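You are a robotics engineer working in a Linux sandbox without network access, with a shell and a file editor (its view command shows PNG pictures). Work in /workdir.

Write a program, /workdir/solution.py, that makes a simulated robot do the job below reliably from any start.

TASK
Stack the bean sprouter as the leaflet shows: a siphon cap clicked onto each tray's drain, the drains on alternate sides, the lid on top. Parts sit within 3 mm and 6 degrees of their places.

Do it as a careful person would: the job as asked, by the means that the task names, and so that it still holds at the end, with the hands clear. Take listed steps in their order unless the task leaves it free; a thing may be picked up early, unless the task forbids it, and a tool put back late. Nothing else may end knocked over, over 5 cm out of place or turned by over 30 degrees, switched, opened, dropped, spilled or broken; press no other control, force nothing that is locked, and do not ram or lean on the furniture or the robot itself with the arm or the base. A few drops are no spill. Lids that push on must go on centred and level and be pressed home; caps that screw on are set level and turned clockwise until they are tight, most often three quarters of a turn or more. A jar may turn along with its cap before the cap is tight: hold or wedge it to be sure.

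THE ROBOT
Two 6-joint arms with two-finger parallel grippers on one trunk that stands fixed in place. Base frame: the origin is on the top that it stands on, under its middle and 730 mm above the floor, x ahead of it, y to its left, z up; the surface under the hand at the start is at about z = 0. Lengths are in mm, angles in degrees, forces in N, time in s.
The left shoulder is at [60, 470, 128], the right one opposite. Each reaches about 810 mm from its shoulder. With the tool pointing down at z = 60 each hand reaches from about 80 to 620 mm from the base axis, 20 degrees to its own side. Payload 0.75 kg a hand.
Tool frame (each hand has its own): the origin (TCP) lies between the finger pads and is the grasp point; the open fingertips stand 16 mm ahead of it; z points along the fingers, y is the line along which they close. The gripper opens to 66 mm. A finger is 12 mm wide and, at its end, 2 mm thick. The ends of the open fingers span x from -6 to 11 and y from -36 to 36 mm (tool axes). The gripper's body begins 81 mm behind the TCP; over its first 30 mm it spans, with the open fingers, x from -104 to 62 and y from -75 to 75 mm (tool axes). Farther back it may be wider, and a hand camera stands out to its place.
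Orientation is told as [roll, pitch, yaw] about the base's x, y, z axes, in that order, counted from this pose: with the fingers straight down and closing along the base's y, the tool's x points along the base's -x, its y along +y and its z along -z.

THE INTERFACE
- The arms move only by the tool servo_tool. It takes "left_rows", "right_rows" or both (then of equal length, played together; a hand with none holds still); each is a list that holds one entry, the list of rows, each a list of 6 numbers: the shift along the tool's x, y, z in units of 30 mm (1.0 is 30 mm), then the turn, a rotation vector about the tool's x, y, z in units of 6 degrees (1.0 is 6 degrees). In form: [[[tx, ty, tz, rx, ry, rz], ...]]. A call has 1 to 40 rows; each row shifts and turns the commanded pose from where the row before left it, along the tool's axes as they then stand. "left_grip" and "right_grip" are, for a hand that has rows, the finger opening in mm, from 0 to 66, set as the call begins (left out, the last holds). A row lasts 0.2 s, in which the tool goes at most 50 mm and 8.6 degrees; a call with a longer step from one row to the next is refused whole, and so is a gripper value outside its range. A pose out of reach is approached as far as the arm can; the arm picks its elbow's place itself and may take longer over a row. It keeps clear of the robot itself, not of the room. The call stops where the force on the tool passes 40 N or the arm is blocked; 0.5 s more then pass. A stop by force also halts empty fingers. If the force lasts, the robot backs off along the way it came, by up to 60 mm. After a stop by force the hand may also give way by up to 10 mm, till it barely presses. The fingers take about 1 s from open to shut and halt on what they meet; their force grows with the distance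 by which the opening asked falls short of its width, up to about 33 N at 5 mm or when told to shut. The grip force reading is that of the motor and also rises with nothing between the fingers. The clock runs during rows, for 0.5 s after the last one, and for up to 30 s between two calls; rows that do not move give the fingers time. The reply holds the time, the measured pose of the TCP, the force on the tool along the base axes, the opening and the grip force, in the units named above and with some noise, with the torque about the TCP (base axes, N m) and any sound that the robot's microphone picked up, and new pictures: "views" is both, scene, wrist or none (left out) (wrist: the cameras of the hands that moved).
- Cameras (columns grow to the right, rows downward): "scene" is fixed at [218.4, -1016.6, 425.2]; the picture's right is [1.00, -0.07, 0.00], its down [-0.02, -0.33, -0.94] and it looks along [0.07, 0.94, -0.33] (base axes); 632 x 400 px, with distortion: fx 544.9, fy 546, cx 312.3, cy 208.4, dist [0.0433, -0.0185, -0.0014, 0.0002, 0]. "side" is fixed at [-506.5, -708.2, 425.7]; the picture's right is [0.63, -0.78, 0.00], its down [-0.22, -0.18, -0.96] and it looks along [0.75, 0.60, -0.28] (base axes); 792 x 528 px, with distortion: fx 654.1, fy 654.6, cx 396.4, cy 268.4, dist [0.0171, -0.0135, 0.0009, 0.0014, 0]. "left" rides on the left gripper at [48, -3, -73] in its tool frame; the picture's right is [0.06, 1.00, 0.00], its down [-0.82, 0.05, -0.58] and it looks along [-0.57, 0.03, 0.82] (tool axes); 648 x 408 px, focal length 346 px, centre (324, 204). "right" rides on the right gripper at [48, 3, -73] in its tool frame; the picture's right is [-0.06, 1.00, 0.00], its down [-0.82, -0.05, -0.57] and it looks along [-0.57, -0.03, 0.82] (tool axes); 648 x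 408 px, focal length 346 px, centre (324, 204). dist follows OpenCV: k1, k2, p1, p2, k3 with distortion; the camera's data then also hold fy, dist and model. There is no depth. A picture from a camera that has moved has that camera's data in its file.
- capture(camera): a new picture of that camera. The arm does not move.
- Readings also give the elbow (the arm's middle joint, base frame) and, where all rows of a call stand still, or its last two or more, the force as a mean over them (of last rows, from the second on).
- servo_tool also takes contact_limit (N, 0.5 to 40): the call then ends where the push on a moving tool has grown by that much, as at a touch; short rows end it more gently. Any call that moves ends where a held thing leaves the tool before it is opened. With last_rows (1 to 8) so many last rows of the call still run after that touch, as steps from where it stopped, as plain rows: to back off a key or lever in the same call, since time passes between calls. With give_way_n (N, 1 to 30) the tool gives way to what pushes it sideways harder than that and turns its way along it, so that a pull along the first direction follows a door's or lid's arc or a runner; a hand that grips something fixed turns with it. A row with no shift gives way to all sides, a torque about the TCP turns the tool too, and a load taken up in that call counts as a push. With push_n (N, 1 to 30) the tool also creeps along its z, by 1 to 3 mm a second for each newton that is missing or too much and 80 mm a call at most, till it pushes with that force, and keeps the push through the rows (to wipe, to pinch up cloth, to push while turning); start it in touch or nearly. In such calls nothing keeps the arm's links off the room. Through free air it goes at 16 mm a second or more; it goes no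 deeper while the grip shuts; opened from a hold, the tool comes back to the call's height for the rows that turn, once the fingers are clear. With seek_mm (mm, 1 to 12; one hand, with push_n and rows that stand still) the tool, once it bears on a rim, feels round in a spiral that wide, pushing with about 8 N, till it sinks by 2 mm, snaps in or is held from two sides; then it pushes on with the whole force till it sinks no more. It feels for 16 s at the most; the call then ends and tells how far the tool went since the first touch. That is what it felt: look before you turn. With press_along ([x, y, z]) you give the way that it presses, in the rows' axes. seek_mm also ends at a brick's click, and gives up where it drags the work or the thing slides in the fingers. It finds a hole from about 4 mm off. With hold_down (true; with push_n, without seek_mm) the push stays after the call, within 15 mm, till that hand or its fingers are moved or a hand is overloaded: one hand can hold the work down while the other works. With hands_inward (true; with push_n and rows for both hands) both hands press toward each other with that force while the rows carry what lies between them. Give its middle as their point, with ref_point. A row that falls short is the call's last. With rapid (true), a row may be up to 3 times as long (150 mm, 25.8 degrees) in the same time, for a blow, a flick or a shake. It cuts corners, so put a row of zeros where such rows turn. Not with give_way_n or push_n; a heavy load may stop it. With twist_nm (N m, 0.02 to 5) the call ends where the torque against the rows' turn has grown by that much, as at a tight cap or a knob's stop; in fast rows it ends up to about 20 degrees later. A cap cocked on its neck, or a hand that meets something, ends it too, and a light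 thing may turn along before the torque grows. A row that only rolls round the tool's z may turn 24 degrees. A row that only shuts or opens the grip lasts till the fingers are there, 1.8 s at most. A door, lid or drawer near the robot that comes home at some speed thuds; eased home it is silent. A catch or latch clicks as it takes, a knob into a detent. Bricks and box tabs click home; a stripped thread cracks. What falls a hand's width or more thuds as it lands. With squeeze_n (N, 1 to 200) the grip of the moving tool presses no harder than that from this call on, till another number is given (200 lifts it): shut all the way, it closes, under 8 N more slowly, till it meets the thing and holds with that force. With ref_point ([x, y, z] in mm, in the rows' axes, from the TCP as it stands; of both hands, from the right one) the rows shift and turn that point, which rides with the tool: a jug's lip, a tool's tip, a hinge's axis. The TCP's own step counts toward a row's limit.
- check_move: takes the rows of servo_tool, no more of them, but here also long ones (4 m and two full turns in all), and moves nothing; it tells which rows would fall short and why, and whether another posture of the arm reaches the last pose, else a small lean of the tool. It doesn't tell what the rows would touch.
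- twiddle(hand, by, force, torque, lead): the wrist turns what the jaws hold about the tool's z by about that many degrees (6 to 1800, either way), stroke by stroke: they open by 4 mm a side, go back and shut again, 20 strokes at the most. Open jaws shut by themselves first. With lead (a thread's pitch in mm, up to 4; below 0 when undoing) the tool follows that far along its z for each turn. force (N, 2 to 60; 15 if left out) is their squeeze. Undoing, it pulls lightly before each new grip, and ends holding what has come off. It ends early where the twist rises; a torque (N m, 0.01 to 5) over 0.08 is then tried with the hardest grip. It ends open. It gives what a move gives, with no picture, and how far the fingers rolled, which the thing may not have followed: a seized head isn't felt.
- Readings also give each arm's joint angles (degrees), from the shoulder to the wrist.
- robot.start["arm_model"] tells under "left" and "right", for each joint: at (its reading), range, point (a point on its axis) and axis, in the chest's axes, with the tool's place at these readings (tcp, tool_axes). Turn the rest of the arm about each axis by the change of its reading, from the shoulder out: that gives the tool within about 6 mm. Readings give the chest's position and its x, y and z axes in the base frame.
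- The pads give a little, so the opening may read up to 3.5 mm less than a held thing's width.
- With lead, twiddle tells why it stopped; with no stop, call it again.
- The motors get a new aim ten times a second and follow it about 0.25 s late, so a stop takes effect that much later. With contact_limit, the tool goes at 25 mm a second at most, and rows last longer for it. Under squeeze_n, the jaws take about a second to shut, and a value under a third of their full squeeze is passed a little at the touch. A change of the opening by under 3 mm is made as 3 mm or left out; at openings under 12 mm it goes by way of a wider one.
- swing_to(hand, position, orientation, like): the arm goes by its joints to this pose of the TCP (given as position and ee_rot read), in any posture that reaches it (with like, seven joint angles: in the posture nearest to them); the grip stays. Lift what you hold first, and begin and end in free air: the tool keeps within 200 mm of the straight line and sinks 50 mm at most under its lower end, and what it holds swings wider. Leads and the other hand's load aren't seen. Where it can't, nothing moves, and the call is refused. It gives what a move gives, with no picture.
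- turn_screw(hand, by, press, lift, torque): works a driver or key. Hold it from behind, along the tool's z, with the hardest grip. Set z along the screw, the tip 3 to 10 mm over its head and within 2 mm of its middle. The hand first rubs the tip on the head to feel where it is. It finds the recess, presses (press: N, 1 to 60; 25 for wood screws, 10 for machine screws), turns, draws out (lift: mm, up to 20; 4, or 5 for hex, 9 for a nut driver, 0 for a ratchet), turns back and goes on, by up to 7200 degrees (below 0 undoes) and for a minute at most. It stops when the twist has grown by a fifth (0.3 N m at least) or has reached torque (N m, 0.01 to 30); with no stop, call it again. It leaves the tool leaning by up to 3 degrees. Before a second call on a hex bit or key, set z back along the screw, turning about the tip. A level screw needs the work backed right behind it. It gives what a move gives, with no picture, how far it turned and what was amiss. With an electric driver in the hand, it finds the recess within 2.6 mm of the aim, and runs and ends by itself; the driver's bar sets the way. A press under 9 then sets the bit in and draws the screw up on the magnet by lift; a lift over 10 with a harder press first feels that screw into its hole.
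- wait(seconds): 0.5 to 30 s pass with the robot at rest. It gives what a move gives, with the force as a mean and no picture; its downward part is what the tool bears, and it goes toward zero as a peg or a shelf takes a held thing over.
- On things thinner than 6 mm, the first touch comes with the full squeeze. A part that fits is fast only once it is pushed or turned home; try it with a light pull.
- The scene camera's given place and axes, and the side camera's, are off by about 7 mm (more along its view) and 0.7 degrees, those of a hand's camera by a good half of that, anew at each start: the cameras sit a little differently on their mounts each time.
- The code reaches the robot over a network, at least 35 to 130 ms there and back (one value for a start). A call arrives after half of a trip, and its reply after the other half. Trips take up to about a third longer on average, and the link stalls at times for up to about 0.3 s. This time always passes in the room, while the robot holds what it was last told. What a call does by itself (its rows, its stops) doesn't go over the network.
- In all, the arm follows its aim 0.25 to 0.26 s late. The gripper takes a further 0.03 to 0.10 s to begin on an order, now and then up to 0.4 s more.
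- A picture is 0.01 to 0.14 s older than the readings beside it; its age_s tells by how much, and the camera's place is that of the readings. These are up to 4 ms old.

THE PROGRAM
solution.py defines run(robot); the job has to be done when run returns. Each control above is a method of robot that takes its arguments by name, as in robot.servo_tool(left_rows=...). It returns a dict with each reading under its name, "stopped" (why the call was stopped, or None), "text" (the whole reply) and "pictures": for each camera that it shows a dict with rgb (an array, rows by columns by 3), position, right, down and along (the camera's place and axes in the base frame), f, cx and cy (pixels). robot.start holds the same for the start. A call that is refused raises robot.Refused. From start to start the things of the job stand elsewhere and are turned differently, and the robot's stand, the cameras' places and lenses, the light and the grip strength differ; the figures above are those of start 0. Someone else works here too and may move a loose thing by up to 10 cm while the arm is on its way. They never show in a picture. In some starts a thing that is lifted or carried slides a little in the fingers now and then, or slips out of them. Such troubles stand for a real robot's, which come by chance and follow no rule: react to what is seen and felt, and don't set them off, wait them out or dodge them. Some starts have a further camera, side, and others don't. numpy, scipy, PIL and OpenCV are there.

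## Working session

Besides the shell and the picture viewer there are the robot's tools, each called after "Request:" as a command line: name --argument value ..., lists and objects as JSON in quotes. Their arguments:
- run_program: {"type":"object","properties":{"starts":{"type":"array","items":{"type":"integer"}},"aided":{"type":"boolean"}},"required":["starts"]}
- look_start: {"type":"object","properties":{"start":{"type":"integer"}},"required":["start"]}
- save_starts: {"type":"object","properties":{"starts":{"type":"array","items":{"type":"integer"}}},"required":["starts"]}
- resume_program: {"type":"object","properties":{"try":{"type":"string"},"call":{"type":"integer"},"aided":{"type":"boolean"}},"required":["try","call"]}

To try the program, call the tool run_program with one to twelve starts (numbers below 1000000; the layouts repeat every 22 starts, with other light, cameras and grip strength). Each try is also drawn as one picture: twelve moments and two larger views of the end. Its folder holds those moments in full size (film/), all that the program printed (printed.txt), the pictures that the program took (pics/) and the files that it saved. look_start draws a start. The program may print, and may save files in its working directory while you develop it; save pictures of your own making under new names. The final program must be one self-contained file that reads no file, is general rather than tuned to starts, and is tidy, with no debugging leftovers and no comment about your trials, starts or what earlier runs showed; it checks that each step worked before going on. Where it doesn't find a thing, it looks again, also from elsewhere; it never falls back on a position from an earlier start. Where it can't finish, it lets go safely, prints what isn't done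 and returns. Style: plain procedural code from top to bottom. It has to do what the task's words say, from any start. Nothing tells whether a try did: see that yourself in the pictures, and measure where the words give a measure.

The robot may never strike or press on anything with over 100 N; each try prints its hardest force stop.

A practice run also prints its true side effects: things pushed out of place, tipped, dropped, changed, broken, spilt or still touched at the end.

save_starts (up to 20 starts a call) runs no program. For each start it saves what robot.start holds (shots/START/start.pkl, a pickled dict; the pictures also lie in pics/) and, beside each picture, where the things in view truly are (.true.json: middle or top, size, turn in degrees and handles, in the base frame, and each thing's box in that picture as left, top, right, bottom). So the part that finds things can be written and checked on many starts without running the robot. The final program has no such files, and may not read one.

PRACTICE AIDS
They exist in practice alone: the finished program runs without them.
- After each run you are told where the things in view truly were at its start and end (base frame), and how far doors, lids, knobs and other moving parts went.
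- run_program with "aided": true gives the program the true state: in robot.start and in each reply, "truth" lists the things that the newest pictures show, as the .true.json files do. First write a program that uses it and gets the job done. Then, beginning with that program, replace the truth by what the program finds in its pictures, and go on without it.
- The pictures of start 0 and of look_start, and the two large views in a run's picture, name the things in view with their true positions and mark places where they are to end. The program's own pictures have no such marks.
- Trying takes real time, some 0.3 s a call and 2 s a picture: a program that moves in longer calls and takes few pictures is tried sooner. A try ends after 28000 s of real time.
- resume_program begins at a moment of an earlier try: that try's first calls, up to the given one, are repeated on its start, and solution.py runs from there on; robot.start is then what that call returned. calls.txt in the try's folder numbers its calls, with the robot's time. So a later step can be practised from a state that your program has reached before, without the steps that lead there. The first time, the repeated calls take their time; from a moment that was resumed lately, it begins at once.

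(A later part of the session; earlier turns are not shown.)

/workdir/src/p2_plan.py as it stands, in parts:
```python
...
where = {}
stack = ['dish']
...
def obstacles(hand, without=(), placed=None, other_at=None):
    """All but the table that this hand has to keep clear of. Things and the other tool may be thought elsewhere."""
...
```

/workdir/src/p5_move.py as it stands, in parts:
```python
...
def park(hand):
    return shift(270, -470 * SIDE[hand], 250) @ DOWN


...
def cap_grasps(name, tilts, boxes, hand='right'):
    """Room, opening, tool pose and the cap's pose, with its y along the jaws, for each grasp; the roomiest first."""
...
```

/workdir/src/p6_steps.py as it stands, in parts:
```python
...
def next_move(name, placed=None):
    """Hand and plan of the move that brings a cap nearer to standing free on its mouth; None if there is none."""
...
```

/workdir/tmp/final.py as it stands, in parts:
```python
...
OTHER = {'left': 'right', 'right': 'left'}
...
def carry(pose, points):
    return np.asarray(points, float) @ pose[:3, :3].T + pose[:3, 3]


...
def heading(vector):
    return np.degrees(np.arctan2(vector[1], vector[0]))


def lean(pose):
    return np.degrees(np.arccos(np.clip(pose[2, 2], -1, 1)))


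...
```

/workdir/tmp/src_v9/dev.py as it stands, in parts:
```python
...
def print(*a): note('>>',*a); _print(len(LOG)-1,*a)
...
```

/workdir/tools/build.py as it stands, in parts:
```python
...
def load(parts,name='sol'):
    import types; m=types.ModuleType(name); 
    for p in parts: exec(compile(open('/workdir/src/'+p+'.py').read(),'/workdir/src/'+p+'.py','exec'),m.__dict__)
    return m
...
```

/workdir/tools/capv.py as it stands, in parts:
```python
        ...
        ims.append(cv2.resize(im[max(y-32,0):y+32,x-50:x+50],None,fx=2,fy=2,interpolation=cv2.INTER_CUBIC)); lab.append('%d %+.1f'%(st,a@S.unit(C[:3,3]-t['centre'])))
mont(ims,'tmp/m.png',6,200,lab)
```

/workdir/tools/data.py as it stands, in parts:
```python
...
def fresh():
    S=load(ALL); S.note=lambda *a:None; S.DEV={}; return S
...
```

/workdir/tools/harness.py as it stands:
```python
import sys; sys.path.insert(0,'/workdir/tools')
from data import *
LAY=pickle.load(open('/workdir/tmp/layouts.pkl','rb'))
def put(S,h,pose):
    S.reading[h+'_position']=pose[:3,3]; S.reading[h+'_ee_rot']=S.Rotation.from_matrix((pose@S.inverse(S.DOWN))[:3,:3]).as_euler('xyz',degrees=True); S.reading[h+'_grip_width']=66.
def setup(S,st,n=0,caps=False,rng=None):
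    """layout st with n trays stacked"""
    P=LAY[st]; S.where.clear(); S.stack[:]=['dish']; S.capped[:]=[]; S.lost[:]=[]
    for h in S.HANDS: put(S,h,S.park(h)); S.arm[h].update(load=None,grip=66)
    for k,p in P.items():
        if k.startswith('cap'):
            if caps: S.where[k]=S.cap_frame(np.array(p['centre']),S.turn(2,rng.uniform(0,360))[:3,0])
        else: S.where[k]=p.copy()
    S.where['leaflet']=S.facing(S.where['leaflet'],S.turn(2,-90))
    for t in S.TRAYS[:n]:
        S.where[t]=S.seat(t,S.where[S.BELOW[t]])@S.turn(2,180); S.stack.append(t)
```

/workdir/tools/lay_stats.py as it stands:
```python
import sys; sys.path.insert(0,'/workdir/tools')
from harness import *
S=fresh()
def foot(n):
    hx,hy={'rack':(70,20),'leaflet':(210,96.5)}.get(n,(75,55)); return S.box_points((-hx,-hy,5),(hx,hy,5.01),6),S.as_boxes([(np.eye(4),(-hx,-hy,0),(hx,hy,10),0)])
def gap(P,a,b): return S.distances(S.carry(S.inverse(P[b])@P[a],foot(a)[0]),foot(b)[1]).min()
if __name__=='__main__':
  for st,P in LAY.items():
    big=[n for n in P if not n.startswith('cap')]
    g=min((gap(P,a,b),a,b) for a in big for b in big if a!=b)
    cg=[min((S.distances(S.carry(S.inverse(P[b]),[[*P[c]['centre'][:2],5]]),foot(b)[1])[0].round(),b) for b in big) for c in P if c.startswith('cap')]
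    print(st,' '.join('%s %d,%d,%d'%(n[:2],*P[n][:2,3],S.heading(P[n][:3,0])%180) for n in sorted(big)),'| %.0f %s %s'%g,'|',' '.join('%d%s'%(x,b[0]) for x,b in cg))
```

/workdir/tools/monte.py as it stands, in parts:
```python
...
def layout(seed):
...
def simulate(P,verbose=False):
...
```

```bash
cd /workdir; cat src/p5_move.py src/p2_plan.py
```

```text
# ---------------------------------------------------------------- moving and looking

def park(hand):
    return shift(270, -470 * SIDE[hand], 250) @ DOWN


def check(hand, stopped):
    """Gives the present step up if the arm was stopped, and bars a posture in which it met something."""
    if stopped:
        if 'left the tool' not in stopped:
            arm[hand]['barred'].append(joints(hand))
        raise Retry('the %s arm was stopped: %s' % (hand, stopped))


def go(hand, pose, speed=30.):
    """Moves the tool round all obstacles, and slowly where the way is narrow."""
    path = find_way(hand, pose, [16])
    if path is None:
        path, speed = find_way(hand, pose, [6, 0]), speed / 2
    if path is None:
        raise Retry('the %s hand has no free way' % hand)
    check(hand, follow(hand, path, speed))
    learn_lead(hand)


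def slide(hand, pose, grip=None):
    """Moves the tool slowly on a straight line."""
    check(hand, follow(hand, line(hand, tool(hand), pose, 6.), 8., grip))


def raised(pose, height):
    return shift(0, 0, height) @ pose


def shoulder_turn(hand, q, depth):
    """The turn of the shoulder that lowers the tool by so much."""
    pose, points, axes = chain(hand, q)
    return np.degrees(-depth / np.cross(axes[1], pose[:3, 3] - points[1])[2]) * np.eye(6)[1]


def over(hand, pose, height):
    """The pose from which the shoulder alone brings the tool down to the given one."""
    q = solve(hand, pose)
    return forward(hand, q - shoulder_turn(hand, q, height))


def lower(hand, z):
    """Lowers the tool to this height by the shoulder alone: while the other joints rest, it keeps its line."""
    state, q = arm[hand], motors(hand)
    command = solve(hand, state['command'])
    state['sense'][1] = 1
    command[1] = q[1] + lead(hand, q, state['sense'])[1] - .3
    for _ in range(2):
        step = shoulder_turn(hand, q, tool(hand)[2, 3] - z)
        stopped = send(hand, [forward(hand, command + step * share) for share in (.25, .5, .75, 1, 1)])
        command = command + step
        if stopped or not .7 < tool(hand)[2, 3] - z < 3:
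            break
    return stopped


def ease_off(hand):
    """Takes the shoulder's push off whatever the tool rests on."""
    state, q = arm[hand], motors(hand)
    command = solve(hand, state['command'])
    state['sense'][1] = 0
    command[1] = min(command[1], q[1] + lead(hand, q, state['sense'])[1])
    send(hand, [forward(hand, command)] * 2)


def bear_down(hand, force):
    """Adds to the joints' commands what it takes for the fingertips to push straight down harder by this force."""
    pose, points, axes = chain(hand, motors(hand))
    torque = -force * np.cross(axes, carry(pose @ PAD, [0, 0, 6]) - points)[:, 2] / 1000
    command = solve(hand, arm[hand]['command'])
    return send(hand, [forward(hand, command + share * torque / STIFFNESS) for share in (.33, .67, 1)])


def look(hand):
    """Takes a picture. A big thing in whose place it shows bare table is noted as lost."""
    view = view_of(hand, robot.capture(camera=hand))
    for name in where:
        size = (60, 11, 8) if name == 'rack' else (65, 45, .7 * TOP[name]) if name in TOP else None
        known = name in lost + stack[:-1] + [arm[holder]['load'] for holder in HANDS]
        if size and not known and bare_share(view, where[name], *size) > .1:
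            lost.append(name)
    return view


def viewpoints(hand, target, slants, distance, boxes, aim=20):
    """Poses with room round them from which the hand's camera sees the target, each with its bearing and slant."""
    shape = np.vstack([hand_points(66), load_points(hand)])
    for slant in slants:
        for bearing in range(0, 360, 15):
            pose = view_pose(hand, target, bearing, slant, distance, aim)
            q = solve(hand, pose)
            if in_range(q) > 4 and clearance(hand, [q], boxes, shape) > 22:
                yield pose, bearing, slant


def travel(hand, pose):
    """The longest way that a joint has to turn to get there."""
    return np.abs(solve(hand, pose) - joints(hand)).max()


def pinch(place, bearing, tilt):
    """Tool pose with the pads at the place. The fingers close across the bearing and point along it by the tilt."""
    return shift(*place) @ turn(2, bearing) @ turn(1, -tilt) @ DOWN @ inverse(PAD)


def room_for(hand, pose, width, boxes, height=35):
    """The room that the hand has on its way straight down to a pose; a joint's degree to spare counts as 2 mm."""
    shape = hand_points(width)
    heights = carry(pose, shape)[:, 2]
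    path = [solve(hand, raised(pose, z)) for z in (0, height / 3, height)]
    spare = 2 * min(in_range(q) for q in path)
    if heights.min() < 1 or spare < 0:
        return -1
    return min(clearance(hand, path, boxes, shape, table=False), heights[-len(BODY_POINTS):].min(), spare)


# ---------------------------------------------------------------- choosing grasps

def seat(name, lower_pose):
    return lower_pose @ shift(0, 0, TOP[BELOW[name]] - FOOT)


def thickness(name, grasp):
    """How much of a tray's wall or of the lid's knob this grasp has between the jaws."""
    return 3 if name in TRAYS else 44 if abs(grasp[0, 1]) > .7 else 16


def plan_carry(hand, name, seats, placed=None):
    """Score, grasp and seat of the best way to take a tray by a wall, or the lid by its knob, to one of the seats."""
    best = (-99, None, None)
    boxes = obstacles(hand, [name], placed, park(OTHER[hand]))
    walls = [((0, -53.5, 35), 0), ((0, 53.5, 35), 0), ((-73.5, 0, 35), 90), ((73.5, 0, 35), 90)]
    for place, along in [((0, 0, 23), 0), ((0, 0, 23), 90)] if name == 'lid' else walls:
        for bearing in (along, along + 180):
            for tilt in (0, -10, 10, -20, 20, -30, 30):
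                grasp = pinch(place, bearing, tilt)
                start, size = where[name] @ grasp, thickness(name, grasp)
                room = min(room_for(hand, start, size + 30, boxes, 60), room_for(hand, raised(start, 45), 66, boxes, 0))
                for pose in seats if room > 4 else ():
                    least = min(room, room_for(hand, pose @ grasp, size + 22, boxes))
                    way = np.abs(solve(hand, start) - solve(hand, pose @ grasp)).max()
                    score = min(least, 26) - abs(tilt) / 4 - way / 40 - along / 9 + whim(1)
                    if least > 4 and score > best[0]:
                        best = score, grasp, pose
    return best


def posture(pose):
    """1 for a cap that stands on its mouth, -1 for one on its closed end, 0 for one that lies."""
    return int(pose[2, 2] / .85)


def cap_grasps(name, tilts, boxes, hand='right'):
    """Room, opening, tool pose and the cap's pose, with its y along the jaws, for each grasp; the roomiest first."""
    pose, grasps = where[name], []
    if posture(pose):
        sides = [(bearing, 18) for bearing in range(0, 360, 30)]
    else:
        sides = [(heading(pose[:3, 2]) + turned, size) for turned, size in ((0, 18), (180, 18), (90, 23), (270, 23))]
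    for bearing, size in sides:
        cap = shift(*pose[:3, 3]) @ turn(2, bearing) @ turn(1, 90 - 90 * posture(pose)) if posture(pose) else pose
        for tilt in tilts:
            tips = 6 * np.cos(np.radians(tilt)) + 5 * abs(np.sin(np.radians(tilt)))
            place = pose[:3, 3] + (5.5 * UP if posture(pose) else 2 * (size == 18) * pose[:3, 2] + (tips - 6) * UP)
            for higher in (0, 3):
                grasp = pinch(place + higher * UP, bearing, tilt)
                room, width = max((min(room_for(hand, grasp, size + 2 * gap, boxes), gap), size + 2 * gap)
                                  for gap in (13, 7, 4))
                if room > 0:
                    grasps.append((room - 2 * higher - (size - 18) / 2 - (tilt / 30) ** 2 + whim(1), width, grasp, cap))
                if room > 5:
                    break
    return sorted(grasps, key=lambda grasp: -grasp[0])


def free_spots(near, boxes):
    """Places on the table with room round them, the nearest first."""
    spots = np.array([(x, y, 9.) for x in range(130, 480, 30) for y in range(-530, -40, 30)])
    spots = spots[distances(spots, boxes) > 32]
    return spots[np.argsort(np.linalg.norm(spots - near, axis=1))]


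def plan_standing(name, boxes, later):
    """Opening, grasp, cap pose and goal of a move that stands a lying cap on its mouth; None if there is none.

    The goal is clear of the later obstacles too.
    """
    if posture(where[name]):
        return None
    for room, width, grasp, cap in cap_grasps(name, (45, 50, -45), boxes):
        held = inverse(grasp) @ cap
        if room < 5 or carry(shift(0, 0, CAP_LENGTH / 2) @ inverse(held), hand_points(width))[:, 2].min() < 3:
            continue
        for x, y, _ in free_spots(cap[:3, 3], later):
            if max(room_for('right', pinch((x, y, 17), bearing, 0), 44, later) for bearing in (0, 90, 270)) > 15:
                goals = [shift(x, y, CAP_LENGTH / 2) @ turn(2, spin) for spin in range(0, 360, 30)]
                rooms = [min(room_for('right', goal @ inverse(held), 36, boxes), 18) for goal in goals]
                if max(rooms) > 9:
                    start = solve('right', grasp)
                    ways = [np.abs(solve('right', goal @ inverse(held)) - start).max() for goal in goals]
                    return width, grasp, cap, goals[np.argmax(rooms - np.divide(ways, 50))]
    return None


def plan_laying(hand, name, boxes, later):
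    """The same for a move that lays a cap where the right hand can stand it up later."""
    tilts = (45, -45) if posture(where[name]) else range(-60, 61, 15)
    for _, width, grasp, cap in cap_grasps(name, tilts, boxes, hand)[:8]:
        held = inverse(grasp) @ cap
        for spot in free_spots(cap[:3, 3], later):
            for yaw in range(0, 360, 30):
                if min(room_for('right', pinch(spot + 2 * UP, yaw + off, 45), 44, later) for off in (-12, 12)) > 13:
                    for spin in (0, 180):
                        goal = cap_frame(spot, -turn(2, yaw)[:3, 0]) @ turn(2, spin)
                        if room_for(hand, goal @ inverse(held), 36, boxes) > 10:
                            return width, grasp, cap, goal
    return None


def best_spin(drain, held, boxes):
    """The room that there is to bring a held cap down on the top of a drain, and the turn of its mouth for that."""
    goals = [drain @ turn(2, spin) for spin in range(0, 360, 15)]
    rooms = [room_for('right', goal @ shift(0, 0, -5) @ inverse(held), 28, boxes, 72) for goal in goals]
    return max(rooms), goals[np.argmax(rooms)]


def ways_to_press(drain):
    """Score, hand and tool pose of each way to set the fingertips' lowest edge on the middle of a drain's cap."""
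    ways = []
    for hand in HANDS:
        boxes = obstacles(hand, other_at=park(OTHER[hand]))
        for tilt in (0, 12, -12):
            for bearing in range(0, 360, 15):
                pose = pinch(drain + 12 * UP, bearing, tilt) @ shift(-5 * np.sign(tilt), 0, -6)
                room = min(room_for(hand, pose, 0, boxes, 55), 15)
                ways += [(room - 2 * abs(tilt) - travel(hand, pose) / 15 + whim(2), hand, pose)] * bool(room > 2)
    return ways


def plan_fitting(name, tray, boxes):
    """Opening, grasp and cap pose for taking a standing cap to a tray's drain; None if there are none."""
    best, plan = 3, None
    for tilt in (0, 10, -10, 20, -20, 30) if posture(where[name]) == 1 else ():
        for room, width, grasp, cap in cap_grasps(name, [tilt], boxes)[:1]:
            room_at_drain, _ = best_spin(where[tray] @ shift(*DRAIN), inverse(grasp) @ cap, boxes)
            score = min(room_at_drain, 2 * room, 24) - abs(tilt) / 5
            if score > best:
                best, plan = score, (width, grasp, cap)
    return plan


# ---------------------------------------------------------------- the things and the room

TRAYS = ('green', 'yellow', 'orange')
CAPS = ('cap0', 'cap1', 'cap2')
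BELOW = {'green': 'dish', 'yellow': 'green', 'orange': 'yellow', 'lid': 'orange'}
TOP = {'dish': 45., 'green': 46., 'yellow': 46., 'orange': 46., 'lid': 10.}
FOOT = 6.
FLOOR = 8.
DRAIN = np.array([45., 0., 25.])
CAP_RADIUS, CAP_LENGTH = 9., 23.

where = {}
stack = ['dish']
capped = []
lost = []
setbacks = []
chance = np.random.default_rng(0)


def whim(size):
    """A random amount that grows with each setback, so that a step that went wrong is tried in another way."""
    return size * min(len(setbacks), 3) * chance.normal()


def box_points(low, high, spacing):
    """Points on the surface of a box."""
    ticks = [np.linspace(a, b, int((b - a) / spacing) + 2) for a, b in zip(low, high)]
    grid = np.stack(np.meshgrid(*ticks), -1).reshape(-1, 3)
    return grid[((grid == low) | (grid == high)).any(1)]


def solids(name):
    """A thing's boxes in its own frame, as (low corner, high corner, rounding)."""
    if name.startswith('cap'):
        return [((0, 0, -4), (0, 0, 4), 10)]
    if name == 'lid':
        return [((-75, -55, 0), (75, 55, 10), 0), ((-25, -8, 10), (25, 8, 30), 0)]
    if name == 'rack':
        return [((-70, -20, 0), (70, 20, 10), 0), ((-48, -3, 10), (48, 3, 17), 0)]
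    if name == 'tower':
        return [((-75, -55, 0), (75, 55, 165), 6)]
    if name == 'leaflet':
        return [((-210, -96.5 + .73 * z, z), (210, 96.5, z + 15), 0) for z in range(0, 265, 15)]
    top = TOP[name]
    return [((-75, -55, 0), (75, 55, FLOOR), 0), ((-75, -55, 0), (-72, 55, top), 0), ((72, -55, 0), (75, 55, top), 0),
            ((-75, -55, 0), (75, -52, top), 0), ((-75, 52, 0), (75, 55, top), 0)]


HAND_BODY = [((-30, -62, -111), (25, 62, -81), 0), ((-32, -30, -200), (27, 30, -111), 0),
             ((-104, -24, -145), (-30, 24, -96), 0), ((36, -14, -100), (62, 14, -72), 0)]
BODY_POINTS = np.vstack([box_points(low, high, 24) for low, high, _ in HAND_BODY])


def hand_points(width):
    """Points on the fingers and on the gripper's body, in the tool frame."""
    z = np.r_[np.arange(16, -40, -5.), -50, -60, -70, -81]
    back, front = np.maximum(-1.4 + .365 * (z - 16), -28), np.minimum(8.3 - .205 * (z - 16), 22)
    fingers = [np.column_stack([x, side * (width / 2 + y), z]) for side in (-1, 1) for x in (back, front)
               for y in (0 * z, 2.1 - .425 * (z - 16))]
    return np.vstack(fingers + [BODY_POINTS])


def rod(start, end, radius):
    """A round rod, as a box without width."""
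    along = unit(end - start)
    across = unit(np.cross(along, [.6, .8, .01]))
    pose = from_axes(along, across, np.cross(along, across), start)
    return pose, (0, 0, 0), (np.linalg.norm(end - start), 0, 0), radius


def as_boxes(boxes):
    """Axes, middles, half sizes and roundings of boxes that are given as (pose, low, high, rounding)."""
    poses, low, high, rounding = (np.array(column, float) for column in zip(*boxes))
    middle = np.einsum('bij,bj->bi', poses[:, :3, :3], (low + high) / 2) + poses[:, :3, 3]
    return poses[:, :3, :3], middle, (high - low) / 2, rounding


def arm_boxes(hand, at=None):
    """An arm with its load and a margin; its tool may be thought elsewhere."""
    pose, points, _ = chain(hand, joints(hand) if at is None else solve(hand, at))
    boxes = [(pose, low, high, 25) for low, high, _ in HAND_BODY] + [(pose, (-10, -40, -81), (10, 40, 16), 25)]
    if arm[hand]['load']:
        boxes += [(pose @ arm[hand]['held'], *solid) for solid in solids(arm[hand]['load'])]
    return boxes + [rod(points[0], points[2], 70), rod(points[2], points[4], 55)]


def obstacles(hand, without=(), placed=None, other_at=None):
    """All but the table that this hand has to keep clear of. Things and the other tool may be thought elsewhere."""
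    here = np.eye(4)
    boxes = [(here, (0, 0, 0), (0, 0, 20), 48), (here, (-30, 0, 0), (0, 0, 700), 25),
             (here, (-900, 580, 0), (900, 900, 900), 0)]
    for y in (-470, 470):
        boxes += [(shift(60, y, 0) @ turn(2, a), (-108, -62, 0), (108, 62, 88), 7) for a in (0, 60, 120)]
        boxes.append((here, (60, y, 0), (60, y, 165), 68))
    boxes += arm_boxes(OTHER[hand], other_at)
    if 'leaflet' not in where:
        boxes += [(here, (390 + .73 * z, -330, z), (700, 330, z + 15), 0) for z in range(0, 265, 15)]
    for name, pose in {**where, **(placed or {})}.items():
        if name not in without and name not in (arm['left']['load'], arm['right']['load']):
            boxes += [(pose, *solid) for solid in solids(name)]
    return as_boxes(boxes)


def distances(points, boxes):
    """Distance from each point to the nearest box."""
    axes, middle, half, rounding = boxes
    beyond = np.abs((points[None] - middle[:, None]) @ axes) - half[:, None]
    outside = np.sqrt((np.maximum(beyond, 0) ** 2).sum(2))
    return (outside + np.minimum(beyond.max(2), 0) - rounding[:, None]).min(0)


def load_points(hand):
    """Points on what the hand holds, in the tool frame."""
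    name = arm[hand]['load']
    if name is None:
        return np.zeros((0, 3))
    points = [box_points(np.subtract(low, r), np.add(high, r), 22) for low, high, r in solids(name)]
    return carry(arm[hand]['held'], np.vstack(points))


def clearance(hand, path, boxes, shape, table=True, spare=0):
    """Least room that the arm and the points of its tool have along joint positions."""
    least, barred = 99., [q for q in arm[hand]['barred'] if np.abs(q - joints(hand)).max() > 9]
    for q in path:
        if in_range(q) < spare or any(np.abs(q - other).max() < 6 for other in barred):
            return -50
        pose, points, _ = chain(hand, q)
        outline = carry(pose, shape)
        crank = points[0] + (turn(2, q[0]) @ turn(1, q[1]))[:3, 2] * 300
        links = np.vstack([crank, np.linspace(points[2], points[4], 7)])
        room = distances(np.vstack([links, outline]), boxes)
        room[:8] -= [42] + [35] * 7
        folded = distances(outline, (np.eye(3)[None], np.array([(points[0] + points[2]) / 2]),
                                     np.array([[0, 0, 60.]]), np.array([65.])))
        least = min(least, room.min(), folded.min(), outline[:, 2].min() if table else 99)
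        if least < -20:
            break
    return least


def between(hand, start, end):
    """Joint positions from one to the other; a tray is kept level on the way."""
    path = list(np.linspace(start, end, int(np.abs(end - start).max() / 4) + 2)[1:])
    if arm[hand]['load'] in TRAYS:
        held = arm[hand]['held']
        trays = [forward(hand, q) @ held for q in path[:-1]]
        path[:-1] = [solve(hand, level(tray, tray[2, 3]) @ inverse(held)) for tray in trays]
    return path


def find_way(hand, goal, needs=(16, 6, 0)):
    """Joint positions that lead up, across and down to the goal; None if there are none.

    The way across is as low as it can be with the first of the needed rooms that there is. A detour does not dip.
    """
    boxes, shape = obstacles(hand), np.vstack([hand_points(max(arm[hand]['grip'], opening(hand))), load_points(hand)])

    def room(path):
        return clearance(hand, path, boxes, shape, spare=min(0, in_range(joints(hand)) - 1))

    def rise(pose):
        """The way straight up, as far as it is within reach and gets no tighter."""
        path = [solve(hand, pose)]
        least = min(16, room(path) - 2) if room(path) > 2 else -40
        for z in np.arange(15, 330 - pose[2, 3], 15):
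            q = solve(hand, shift(0, 0, z) @ pose)
            if room([q]) < least:
                break
            path.append(q)
        return path

    def height(q):
        return forward(hand, q)[2, 3]

    def upto(path, z):
        return path[:1] + [q for q in path[1:] if height(q) < z]

    if room([solve(hand, goal)]) < 0:
        return None
    out, back = rise(tool(hand)), rise(goal)
    tries = [(z, np.zeros(6)) for z in range(0, 360, 30)]
    tries += zip(chance.uniform(100, 300, 300), chance.normal([0, -10, 0, 0, 0, 0], [25, 18, 18, 15, 15, 30], (300, 6)))
    for need in needs:
        for z, detour in tries:
            up, down = upto(out, z), upto(back, z)[::-1]
            via = (up[-1] + down[0]) / 2 + detour
            if detour.any() and height(via) < min(height(up[-1]), height(down[0])) - 30:
                continue
            over = up[-1:] + between(hand, up[-1], via) + between(hand, via, down[0])
            if np.abs(np.diff(over, axis=0)).max() < 25 and room(over) >= need:
                return up[1:] + over[1:] + down[1:]
    return None


def view_pose(hand, target, bearing, slant, distance, aim=20):
    """Tool pose from which the camera has the target just above the fingers; slant is counted from straight down."""
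    sight = turn(2, bearing) @ turn(1, -slant)
    camera = np.asarray(target, float) + distance * sight[:3, 2]
    return shift(*camera) @ sight @ turn(1, aim) @ DOWN @ shift(*-MOUNT[hand][:3, 3])
```

```bash
cd /workdir; export OMP_NUM_THREADS=1; cat > tmp/mv.py <<'E'
import sys; sys.path.insert(0,'/workdir/tools')
from monte import *
np.set_printoptions(precision=1,suppress=True)
P=layout(int(sys.argv[1]))
for k,p in P.items(): print(k,p[:3,3],round(S.heading(p[:3,0 if not k.startswith('cap') else 2])))
M,out=simulate(P,verbose=True)
for k,p in M.where.items(): print(k,p[:3,3],round(S.heading(p[:3,0 if not k.startswith('cap') else 2])),p[2,2])
E
python3 tmp/mv.py 68 2>&1 | cut -c1-200 | awk 'NR<70'; python3 tmp/mv.py 64 2>&1 | cut -c1-200 | grep -v '^  \|^look\|^above\|^grip\|^ref'
```

```text
leaflet [526.6  80.4   0. ] -84
dish [238.3  37.8   0. ] -111
rack [ 172.1 -298.2    0. ] 14
orange [ 320.3 -181.     0. ] 112
lid [ 271.4 -412.9    0. ] 77
green [ 88.4 156.4   0. ] 53
yellow [382.4 381.1   0. ] -52
cap0 [359.7 -56.3   9. ] 74
cap1 [ 174.7 -185.2    9. ] -133
cap2 [ 143.  -232.1    9. ] 37
== find the parts
== stack the green tray
look green [0. 0. 0. 0. 0. 0.] 1 1 1.0
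plan left 21 [  0.  -53.5  35. ] 0 3
above (array([0., 0., 0., 0., 0., 0.]), 1, 1)
grip green 0 [-0.3  0.3 -0.1]
ref [0. 0. 0. 0. 0. 0.] 1 1
== click a cap into the green tray
inspect cap0 [359.7 -56.3   9. ] [0. 0. 0. 0. 0. 0.] vote 1.00 1
above cap [0. 0. 0.] axis 0 ('vote 1.00', 1)
grip cap0 0 [ 0.3  0.1 -0.1]
above cap [0. 0. 0.] axis 0 ('vote 1.00', 1)
grip cap0 0 [-0.1  0.2 -0. ]
above cap [0. 0. 0.] axis 0 ('vote 1.00', 1)
grip cap0 0 [ 0.3 -0.2 -0.1]
  spin 12 0
  edge 0.0
  aim [0.1 0.3 6. ] 
  low [-0.4 -1.2 -8. ] 
  on drain right [0. 0. 0.] 
  pressed 0 [-0.5 -1.4 -5. ] {'snap'} 0 None 
== stack the yellow tray
look yellow [0. 0. 0. 0. 0. 0.] 1 1 1.0
plan left 21 [  0.  -53.5  35. ] 0 3
above (array([0., 0., 0., 0., 0., 0.]), 1, 1)
grip yellow 0 [ 0.4 -0.2 -0.1]
ref [0. 0. 0. 0. 0. 0.] 1 1
== click a cap into the yellow tray
inspect cap1 [ 174.7 -185.2    9. ] [0. 0. 0. 0. 0. 0.] vote 1.00 1
above cap [0. 0. 0.] axis 0 ('vote 1.00', 1)
grip cap1 0 [ 0.7 -0.4  0. ]
above cap [0. 0. 0.] axis 0 ('vote 1.00', 1)
grip cap1 0 [ 0.2 -0.4 -0. ]
  spin 10 20
  edge 0.0
  aim [-0.1 -0.2  5.9] 
  low [-0.2 -0.5 -5. ] 
  edge 0.0
  aim [-0.1 -0.2  5.9] 
  low [-0.2 -0.5 -5. ] 
  edge 0.0
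  aim [-0.1 -0.2  5.9] 
  low [-0.2 -0.5 -5. ] 
  edge 0.0
  aim [-0.3 -2.2  5.9] 
  low [-0.4 -2.5 -5. ] 
  edge 0.0
  aim [0.1 1.8 5.9] 
  low [-0.   1.5 -5. ] 
  edge 0.0
  aim [ 1.9 -0.4  5.9] 
  low [ 1.8 -0.7 -5. ] 
  edge 0.0
  aim [-2.1  0.   5.9] 
  low [-2.2 -0.3 -5. ] 
Trying again: the cap does not go over the drain.
inspect cap1 [ 159.8 -170.7   11.5] [0. 0. 0. 0. 0. 0.] vote 1.00 1
above cap [0. 0. 0.] axis 0 ('vote 1.00', 1)
grip cap1 0 [-0.6  0.1 -0. ]
leaflet [551.9  17.1   0. ] -106
dish [187.6  27.3   0. ] 30
rack [ 317.5 -291.2    0. ] -12
orange [ 156.1 -192.4    0. ] -160
lid [ 399.2 -480.8    0. ] -14
green [213.1 225.9   0. ] -78
yellow [393.1 381.8   0. ] -156
cap0 [356.2 -22.9   9. ] 11
cap1 [ 392.3 -386.1    9. ] 175
cap2 [103.6 -14.    9. ] 87
== find the parts
== stack the green tray
plan left 24 [ 0.  53.5 35. ] 0 3
== click a cap into the green tray
inspect cap0 [356.2 -22.9   9. ] [0. 0. 0. 0. 0. 0.] vote 1.00 1
== stack the yellow tray
plan left 23 [  0.  -53.5  35. ] 0 3
== click a cap into the yellow tray
inspect cap1 [ 392.3 -386.1    9. ] [0. 0. 0. 0. 0. 0.] vote 1.00 1
== stack the orange tray
plan right 24 [ 0.  53.5 35. ] 0 3
== click a cap into the orange tray
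Giving up: no loose cap is within reach. Not done: click a cap into the orange tray; put the lid on; clear the hands.
leaflet [551.9  17.1   0. ] -106 1.0
dish [186.5  29.3   0. ] 30 1.0
rack [ 317.5 -291.2    0. ] -12 1.0
orange [186.5  29.3 119. ] -150 1.0
lid [ 399.2 -480.8    0. ] -14 1.0
green [186.5  29.3  39. ] -150 1.0
yellow [186.5  29.3  79. ] 30 1.0
cap2 [103.6 -14.    9. ] 87 0.0
```

```bash
cd /workdir; cat src/p1_arm.py; cat tools/lay_stats.py | head -40
```

```text
"""Stacks the bean sprouter: three trays with their siphon caps on the dish, the lid on top.

The hand cameras survey the table, which finds the parts and calibrates the soft arms. One hand then sets each tray, and
at last the lid, on the stack while the other hand's camera guides it. After each tray a cap is stood on its mouth,
slipped over the drain and pressed until it clicks. A step that goes wrong is begun anew with a fresh look.

Lengths are in mm and angles in degrees. Poses are 4 x 4 matrices in the base frame.
"""
import cv2
import numpy as np
from scipy.spatial.transform import Rotation

robot = None
HANDS = ('left', 'right')
OTHER = {'left': 'right', 'right': 'left'}
SIDE = {'left': -1, 'right': 1}
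UP = np.array([0., 0., 1.])


class GiveUp(Exception):
    """The job cannot go on."""


class Retry(Exception):
    """A step did not work and has to be begun anew."""


# ---------------------------------------------------------------- geometry

def turn(axis, angle):
    """Pose that turns about the x (0), y (1) or z (2) axis."""
    c, s = np.cos(np.radians(angle)), np.sin(np.radians(angle))
    i, j = (axis + 1) % 3, (axis + 2) % 3
    pose = np.eye(4)
    pose[i, i], pose[i, j], pose[j, i], pose[j, j] = c, -s, s, c
    return pose


def shift(x, y, z):
    pose = np.eye(4)
    pose[:3, 3] = x, y, z
    return pose


def inverse(pose):
    back = np.eye(4)
    back[:3, :3] = pose[:3, :3].T
    back[:3, 3] = -pose[:3, :3].T @ pose[:3, 3]
    return back


def carry(pose, points):
    return np.asarray(points, float) @ pose[:3, :3].T + pose[:3, 3]


def from_steps(steps):
    """Pose from a shift and a rotation vector."""
    pose = shift(*steps[:3])
    pose[:3, :3] = cv2.Rodrigues(np.radians(np.array(steps[3:], float)))[0]
    return pose


def to_steps(pose):
    return np.r_[pose[:3, 3], np.degrees(Rotation.from_matrix(pose[:3, :3]).as_rotvec())]


def from_axes(x, y, z, place):
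    pose = shift(*place)
    u, _, v = np.linalg.svd(np.column_stack([x, y, z]))
    pose[:3, :3] = u @ v
    return pose


def unit(vector):
    return vector / (np.linalg.norm(vector, axis=-1, keepdims=True) + 1e-9)


def wrap(angle):
    return (angle + 180) % 360 - 180


def heading(vector):
    return np.degrees(np.arctan2(vector[1], vector[0]))


def lean(pose):
    return np.degrees(np.arccos(np.clip(pose[2, 2], -1, 1)))


def level(pose, z):
    """The same pose, upright and at height z."""
    return shift(pose[0, 3], pose[1, 3], z) @ turn(2, heading(pose[:3, 0]))


# ---------------------------------------------------------------- the arms

DOWN = turn(1, 180)
PAD = shift(3, 0, 10)
FLANGE = shift(199.7, 0, 0) @ turn(1, -90) @ DOWN
JOINT_LOW = np.array([-150, -60, 24, -150, 14, -171])
JOINT_HIGH = np.array([150, 66, 165, 150, 122, 171])
FRICTION = np.array([.17, .55, .35, .17, .25, .15])
STIFFNESS = np.array([1., 4, 4, .3, .7, .3])
MOUNT = {hand: from_axes([-.0599 * s, .9982, 0], [-.8166, -.0489 * s, -.5752], [-.5741, -.0344 * s, .818],
                         [47.7, 2.9 * s, -73]) for hand, s in SIDE.items()}

reading, sounds = {}, []
arm = {hand: {'zero': np.zeros(6), 'sag': np.zeros(6), 'mount': MOUNT[hand], 'grip': 66, 'load': None, 'barred': []}
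       for hand in HANDS}


def chain(hand, q):
    """Tool pose, and a point on and the axis of each joint."""
    waist = shift(60, -470 * SIDE[hand], 128) @ turn(2, q[0])
    elbow = waist @ turn(1, q[1]) @ shift(59.55, 0, 300) @ turn(1, q[2] - 90)
    wrist = elbow @ shift(300, 0, 0) @ turn(0, q[3]) @ turn(1, q[4])
    points = np.array([f[:3, 3] for f in (waist, waist, elbow, elbow, wrist, wrist)])
    axes = np.array([UP, waist[:3, 1], waist[:3, 1], elbow[:3, 0], wrist[:3, 1], wrist[:3, 0]])
    return wrist @ turn(0, q[5]) @ FLANGE, points, axes


def forward(hand, q):
    return chain(hand, q)[0]


def solve(hand, pose):
    """Joint angles for a tool pose; the arm is stretched if the pose is too far."""
    d = pose[:3, 3] - 199.7 * pose[:3, 2] - [60, -470 * SIDE[hand], 128]
    upper, crank, span = np.hypot(59.55, 300), np.arctan2(59.55, 300), np.linalg.norm(d)
    at_shoulder = np.arccos(np.clip((upper ** 2 + span ** 2 - 300 ** 2) / (2 * upper * span), -1, 1))
    at_elbow = np.arccos(np.clip((upper ** 2 + 300 ** 2 - span ** 2) / (600 * upper), -1, 1))
    q = np.degrees([np.arctan2(d[1], d[0]), np.arctan2(np.hypot(d[0], d[1]), d[2]) - at_shoulder - crank,
                    np.pi - at_elbow + crank])
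    m = (turn(2, q[0]) @ turn(1, q[1] + q[2] - 90))[:3, :3].T @ pose[:3, :3] @ FLANGE[:3, :3].T
    return np.r_[q, np.degrees([np.arctan2(m[1, 0], -m[2, 0]), np.arccos(np.clip(m[0, 0], -1, 1)),
                                np.arctan2(m[0, 1], m[0, 2])])]


def in_range(q):
    """Degrees left to the nearest joint limit."""
    return min((q - JOINT_LOW).min(), (JOINT_HIGH - q).min())


def gravity(hand, q):
    """Torque of the arm's weight on each joint, in N m."""
    pose, points, axes = chain(hand, q)
    shoulder, elbow, wrist = points[::2]
    places = np.array([shoulder + .68 * (elbow - shoulder), elbow + .35 * (wrist - elbow),
                       elbow + .84 * (wrist - elbow), wrist + 47 * pose[:3, 2],
                       wrist + 118 * pose[:3, 2] - 12 * pose[:3, 0]])
    borne = np.triu(np.tile([.79, .32, .41, .11, .6], (6, 1)), -1)
    lever = borne @ places - borne.sum(1)[:, None] * points
    return 9.81e-3 * (lever[:, 0] * axes[:, 1] - lever[:, 1] * axes[:, 0])


def bend(hand, q):
    """True joint angles less those that the motors read."""
    return arm[hand]['zero'] + arm[hand]['sag'] * gravity(hand, q)


def to_motors(hand, q):
    return q - bend(hand, q - bend(hand, q))


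def motors(hand):
    pose = shift(*reading[hand + '_position'])
    pose[:3, :3] = Rotation.from_euler('xyz', reading[hand + '_ee_rot'], degrees=True).as_matrix()
    return solve(hand, pose @ DOWN)


def joints(hand):
    q = motors(hand)
    return q + bend(hand, q)


def tool(hand):
    return forward(hand, joints(hand))


def opening(hand):
    return reading[hand + '_grip_width']


def lead(hand, q, sense):
    """How far the command has to be ahead of joints that move in the given sense."""
    load = gravity(hand, q)[1]
    ahead = FRICTION * sense + arm[hand]['bias']
    ahead[1] += .08 * abs(load) * sense[1] + .8 - .18 * load
    return ahead


def begin_arms():
    """Takes the readings at the start, and from them the poses that the arms are commanded to."""
    reading.update(robot.start)
    for hand in HANDS:
        arm[hand].update(bias=np.zeros(6), sense=np.zeros(6))
        q = motors(hand)
        arm[hand]['command'] = forward(hand, q + lead(hand, q, np.zeros(6)))


def send(hand, poses, grip=None):
    """Commands a run of tool poses. Returns why the arm was stopped, or None."""
    state, rows, options = arm[hand], [], {}
    for pose in poses:
        step = to_steps(inverse(state['command']) @ pose)
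        count = int(max(np.linalg.norm(step[:3]) / 45, np.linalg.norm(step[3:]) / 8)) + 1
        for left in range(count, 0, -1):
            step = to_steps(inverse(state['command']) @ pose) / left
            rows.append([float(v) for v in step / [30, 30, 30, 6, 6, 6]])
            state['command'] = state['command'] @ from_steps(step)
    if grip is not None:
        state['grip'] = options[hand + '_grip'] = float(min(grip, 66))
    for first in range(0, len(rows), 40):
        options[hand + '_rows'] = [rows[first:first + 40]]
        reading.update(robot.servo_tool(**options))
        sounds.append(str(reading.pop('heard', '')))
        if reading['stopped']:
            state.update(command=forward(hand, motors(hand)), bias=np.zeros(6))
            return reading['stopped']
        if 'out of reach' in reading['text']:
            state['bias'] = np.zeros(6)
            state['command'] = forward(hand, motors(hand) + lead(hand, motors(hand), state['sense']))
            return 'a pose was out of reach'
    return None


def follow(hand, path, speed=30., grip=None):
    """Moves through true joint positions, easing in and out; speed is in mm a row."""
    state = arm[hand]
    path = np.array([motors(hand)] + [to_motors(hand, q) for q in path])
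    places = np.array([forward(hand, q)[:3, 3] for q in path])
    length = np.maximum(np.linalg.norm(np.diff(places, axis=0), axis=1), 4.5 * np.abs(np.diff(path, axis=0)).max(1))
    length = np.r_[0, np.cumsum(length + 1e-6)]
    share = np.linspace(0, 1, int(1.4 * length[-1] / speed) + 2)[1:]
    poses, last = [], path[0]
    for at in length[-1] * (share - .12 * np.sin(2 * np.pi * share)):
        q = np.array([np.interp(at, length, column) for column in path.T])
        moves = np.abs(q - last) > .15
        state['sense'] = np.where(moves, np.sign(q - last), state['sense'])
        last = np.where(moves, q, last)
        poses.append(forward(hand, q + lead(hand, q, state['sense'])))
    return send(hand, poses + poses[-1:], grip)


def line(hand, start, end, step=12.):
    """Joint positions along a straight line between two tool poses."""
    rotation = to_steps(inverse(start) @ end)[3:]
    way = end[:3, 3] - start[:3, 3]
    count = int(max(np.linalg.norm(way) / step, np.linalg.norm(rotation) / 6)) + 1
    return [solve(hand, shift(*(way * share)) @ start @ from_steps(np.r_[0, 0, 0, rotation * share]))
            for share in np.linspace(0, 1, count + 1)[1:]]


def learn_lead(hand):
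    """Takes note of how far the arm trails its command. The tool has to be in free air."""
    state, q = arm[hand], motors(hand)
    state['bias'] += solve(hand, state['command']) - q - lead(hand, q, state['sense'])


def settle(hand, pose, within, rounds, height=1.):
    """Works the friction's lag off, in free air, until pads and load are at the pose; height weighs an error in z."""
    state, goal = arm[hand], to_motors(hand, solve(hand, pose))
    points = np.vstack([PAD[:3, 3], load_points(hand)])
    for _ in range(rounds):
        if np.linalg.norm((carry(tool(hand), points) - carry(pose, points)) * [1, 1, height], axis=1).max() < within:
            break
        error = goal - motors(hand)
        if np.abs(error).max() > 20:
            return 'it does not follow'
        active = np.abs(error) > [.08, .1, .1, .2, .2, .3]
        sense = np.where(active, np.sign(error), state['sense'])
        slack = lead(hand, goal, sense) - lead(hand, goal, state['sense'])
        command = solve(hand, state['command']) + error * [.7, 1, .9, .6, .6, .7] + slack * [.3, .85, .6, .2, .3, .2]
        state['sense'] = sense
        stopped = send(hand, [forward(hand, command)] * 2)
        if stopped:
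            return stopped
    learn_lead(hand)
    return None


def set_grip(hand, width):
    return send(hand, [arm[hand]['command']] * 5, width)
import sys; sys.path.insert(0,'/workdir/tools')
from harness import *
S=fresh()
def foot(n):
    hx,hy={'rack':(70,20),'leaflet':(210,96.5)}.get(n,(75,55)); return S.box_points((-hx,-hy,5),(hx,hy,5.01),6),S.as_boxes([(np.eye(4),(-hx,-hy,0),(hx,hy,10),0)])
def gap(P,a,b): return S.distances(S.carry(S.inverse(P[b])@P[a],foot(a)[0]),foot(b)[1]).min()
if __name__=='__main__':
  for st,P in LAY.items():
    big=[n for n in P if not n.startswith('cap')]
    g=min((gap(P,a,b),a,b) for a in big for b in big if a!=b)
    cg=[min((S.distances(S.carry(S.inverse(P[b]),[[*P[c]['centre'][:2],5]]),foot(b)[1])[0].round(),b) for b in big) for c in P if c.startswith('cap')]
    print(st,' '.join('%s %d,%d,%d'%(n[:2],*P[n][:2,3],S.heading(P[n][:3,0])%180) for n in sorted(big)),'| %.0f %s %s'%g,'|',' '.join('%d%s'%(x,b[0]) for x,b in cg))
```

```bash
cd /workdir; export OMP_NUM_THREADS=1; python3 tmp/mv.py 73 2>&1 | cut -c1-200 | grep -v '^  \|^look\|^above\|^grip\|^ref'; cat > tmp/mv2.py <<'E'
import sys; sys.path.insert(0,'/workdir/tools')
from monte import *
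np.set_printoptions(precision=1,suppress=True)
P=layout(int(sys.argv[1])); name=sys.argv[2]
M=fresh()
for h in M.HANDS: put(M,h,M.park(h))
M.where.update(P)
for hand in M.HANDS:
  for placed in (None,{'tower':P['dish']}):
    boxes=M.obstacles(hand,[name],placed,M.park(M.OTHER[hand]))
    g=M.cap_grasps(name,range(-60,61,15),boxes,hand)
    print(hand,placed is not None,[(round(r,1),w,round(M.lean(gr@M.DOWN))) for r,w,gr,c in g][:8])
print(M.next_move(name) is not None, M.next_move(name,{'tower':P['dish']}) is not None)
E
python3 tmp/mv2.py 64 cap2;  cat tmp/m?.txt | grep -v 's The sprouter is stacked' | cut -c1-200; wc -l tmp/m?.txt
```

```text
leaflet [527.1 -25.8   0. ] -98
dish [297.6 -30.2   0. ] 12
rack [ 295.3 -323.     0. ] 26
orange [ 182.1 -160.5    0. ] 117
lid [ 423.3 -467.6    0. ] -21
green [ 69.1 158.6   0. ] 27
yellow [390.6 440.5   0. ] 29
cap0 [ 105.8 -243.1    9. ] 143
cap1 [369.4  50.8   9. ] 17
cap2 [ 210.1 -323.7    9. ] 28
== find the parts
== stack the green tray
plan left 20 [  0.  -53.5  35. ] 0 3
== click a cap into the green tray
inspect cap0 [ 105.8 -243.1    9. ] [0. 0. 0. 0. 0. 0.] vote 1.00 1
== stack the yellow tray
plan left 21 [ 0.  53.5 35. ] 10 3
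== click a cap into the yellow tray
inspect cap2 [ 210.1 -323.7    9. ] [0. 0. 0. 0. 0. 0.] vote 1.00 1
== stack the orange tray
plan right 23 [ 0.  53.5 35. ] 0 3
== click a cap into the orange tray
Giving up: no loose cap is within reach. Not done: click a cap into the orange tray; put the lid on; clear the hands.
leaflet [527.1 -25.8   0. ] -98 1.0
dish [296.  -28.2   0. ] 12 1.0
rack [ 295.3 -323.     0. ] 26 1.0
orange [296.  -28.2 119. ] -168 1.0
lid [ 423.3 -467.6    0. ] -21 1.0
green [296.  -28.2  39. ] -168 1.0
yellow [296.  -28.2  79. ] 12 1.0
cap1 [369.4  50.8   9. ] 17 0.0
left False []
left True []
right False []
right True []
False False
60 87s the left hand has no free way. | the cap does not go over the drain. | the cap does not go over the drain. | the cap does not go over the drain. | the cap does not go over the drain. | the cap 
64 38s Giving up: no loose cap is within reach. Not done: click a cap into the orange tray; put the lid on; clear the
68 68s the cap does not go over the drain. | the cap does not go over the drain. | the cap does not go over the drain. | the cap does not go over the drain. | the cap does not go over the drain. | the
73 111s Giving up: no loose cap is within reach. Not done: click a cap into the orange tray; put the lid on; clear the
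75 104s the cap does not go over the drain. | the cap does not go over the drain. | the cap does not go over the drain. | the cap does not go over the drain. | the cap does not go over the drain. | th
  30 tmp/m1.txt
  35 tmp/m2.txt
  65 total
```

```bash
cd /workdir; kill -- -$(cat /tmp/bash_jobs.1000/495ffeea0909/pid); ls tmp | tr '\n' ' '; echo; ls shots | tr '\n' ' '; ls runs | tail -14; ls runs/043_start158 runs/043_start158/pics | head -30; df -h /workdir | tail -1
```

```text
R.pkl a.png a.txt b.png b.txt base.pkl cal.pkl cap_cache.pkl caps.pkl e.py e1.py ev_stack.npy final.py final_043.py fits.pkl fits_new.pkl fits_old.pkl fric.pkl geo.pkl geo2.pkl layouts.pkl lid.pkl lid_new.pkl lid_old.pkl lin.pkl m.png m1.txt m2.txt mid.pkl mounts.pkl mv.py mv2.py o.txt o1 o1.txt o2 o2.txt press.pkl q.py resume.txt self.pkl src_v1 src_v2 src_v3 src_v4 src_v5 src_v6 src_v7 src_v8 src_v9 stack_cache.pkl sv sv0.pkl sv1.pkl sv10.pkl sv11.pkl sv12.pkl sv13.pkl sv14.pkl sv15.pkl sv16.pkl sv17.pkl sv18.pkl sv19.pkl sv2.pkl sv20.pkl sv21.pkl sv3.pkl sv4.pkl sv5.pkl sv6.pkl sv7.pkl sv8.pkl sv9.pkl sv_new.txt sv_new1.txt sv_new2.txt sv_old.txt t.py t1.py t2.py t3.py t4.py t5.py t6.py t7.py t8.py t9.py truth.pkl w1.txt w2.txt 
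0 1 10 11 12 13 14 15 16 17 18 19 2 20 21 3 4 5 6 7 8 9 042_start156
042_start157
043_start158
043_start159
043_start160
043_start161
043_start162
043_start163
043_start164
043_start165
043_start166
043_start167
043_start168
043_start169
runs/043_start158:
calls.txt
film
film.png
pics
printed.txt
solution.py

runs/043_start158/pics:
000_left.json
000_left.png
000_right.json
000_right.png
000_scene.json
000_scene.png
000_side.json
000_side.png
005_left.json
005_left.png
008_left.json
008_left.png
010_left.json
010_left.png
013_left.json
013_left.png
015_left.json
015_left.png
018_left.json
018_left.png
020_left.json
/dev/vda        252G   21G   61G  26% /
```

```bash
cd /workdir; cat > tmp/lf.py <<'E'
import sys,glob,json,pickle,cv2,numpy as np
sys.path.insert(0,'/workdir/tools')
from harness import *
S=fresh()
tiles=[]
for st in range(146,168):
    d=glob.glob('runs/04[23]_start%d'%st)[0]; P=LAY[st%22]; L=P['leaflet']
    best=None
    for f in sorted(glob.glob(d+'/pics/*_left.json')+glob.glob(d+'/pics/*_right.json')+glob.glob(d+'/pics/000_side.json')):
        c=json.load(open(f)); c=c.get('camera',c)
        R=np.array([c['right'],c['down'],c['along']]); p=np.array(c['position'])
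        quad=S.carry(L,[(-210,-96.5+.73*250,250),(210,-96.5+.73*250,250),(210,-96.5,0),(-210,-96.5,0)])
        q=(quad-p)@R.T
        if q[:,2].min()<30: continue
        uv=q[:,:2]/q[:,2:]*c['f']+[c['cx'],c['cy']]
        H=cv2.getPerspectiveTransform(np.float32(uv),np.float32([(0,0),(300,0),(300,200),(0,200)]))
        g=np.stack(np.meshgrid(np.linspace(0,300,10),np.linspace(0,200,10)),-1).reshape(1,-1,2)
        b=cv2.perspectiveTransform(g,np.linalg.inv(H))[0]
        vis=((b>0)&(b<[2*c['cx'],2*c['cy']])).all(1).mean()
        sc=vis**3*min(abs(cv2.contourArea(np.float32(uv))),30000)**.5
        if best is None or sc>best[0]: best=sc,f,H
    im=cv2.warpPerspective(cv2.imread(best[1][:-5]+'.png'),best[2],(300,200)); cv2.putText(im,str(st%22),(3,15),0,.5,(0,0,255),2); tiles.append(im)
tiles+=[tiles[0]*0]*3
cv2.imwrite('tmp/m.png',np.vstack([np.hstack(tiles[i:i+5]) for i in range(0,25,5)]))
E
python3 tmp/lf.py
```

```text
(no output)
```

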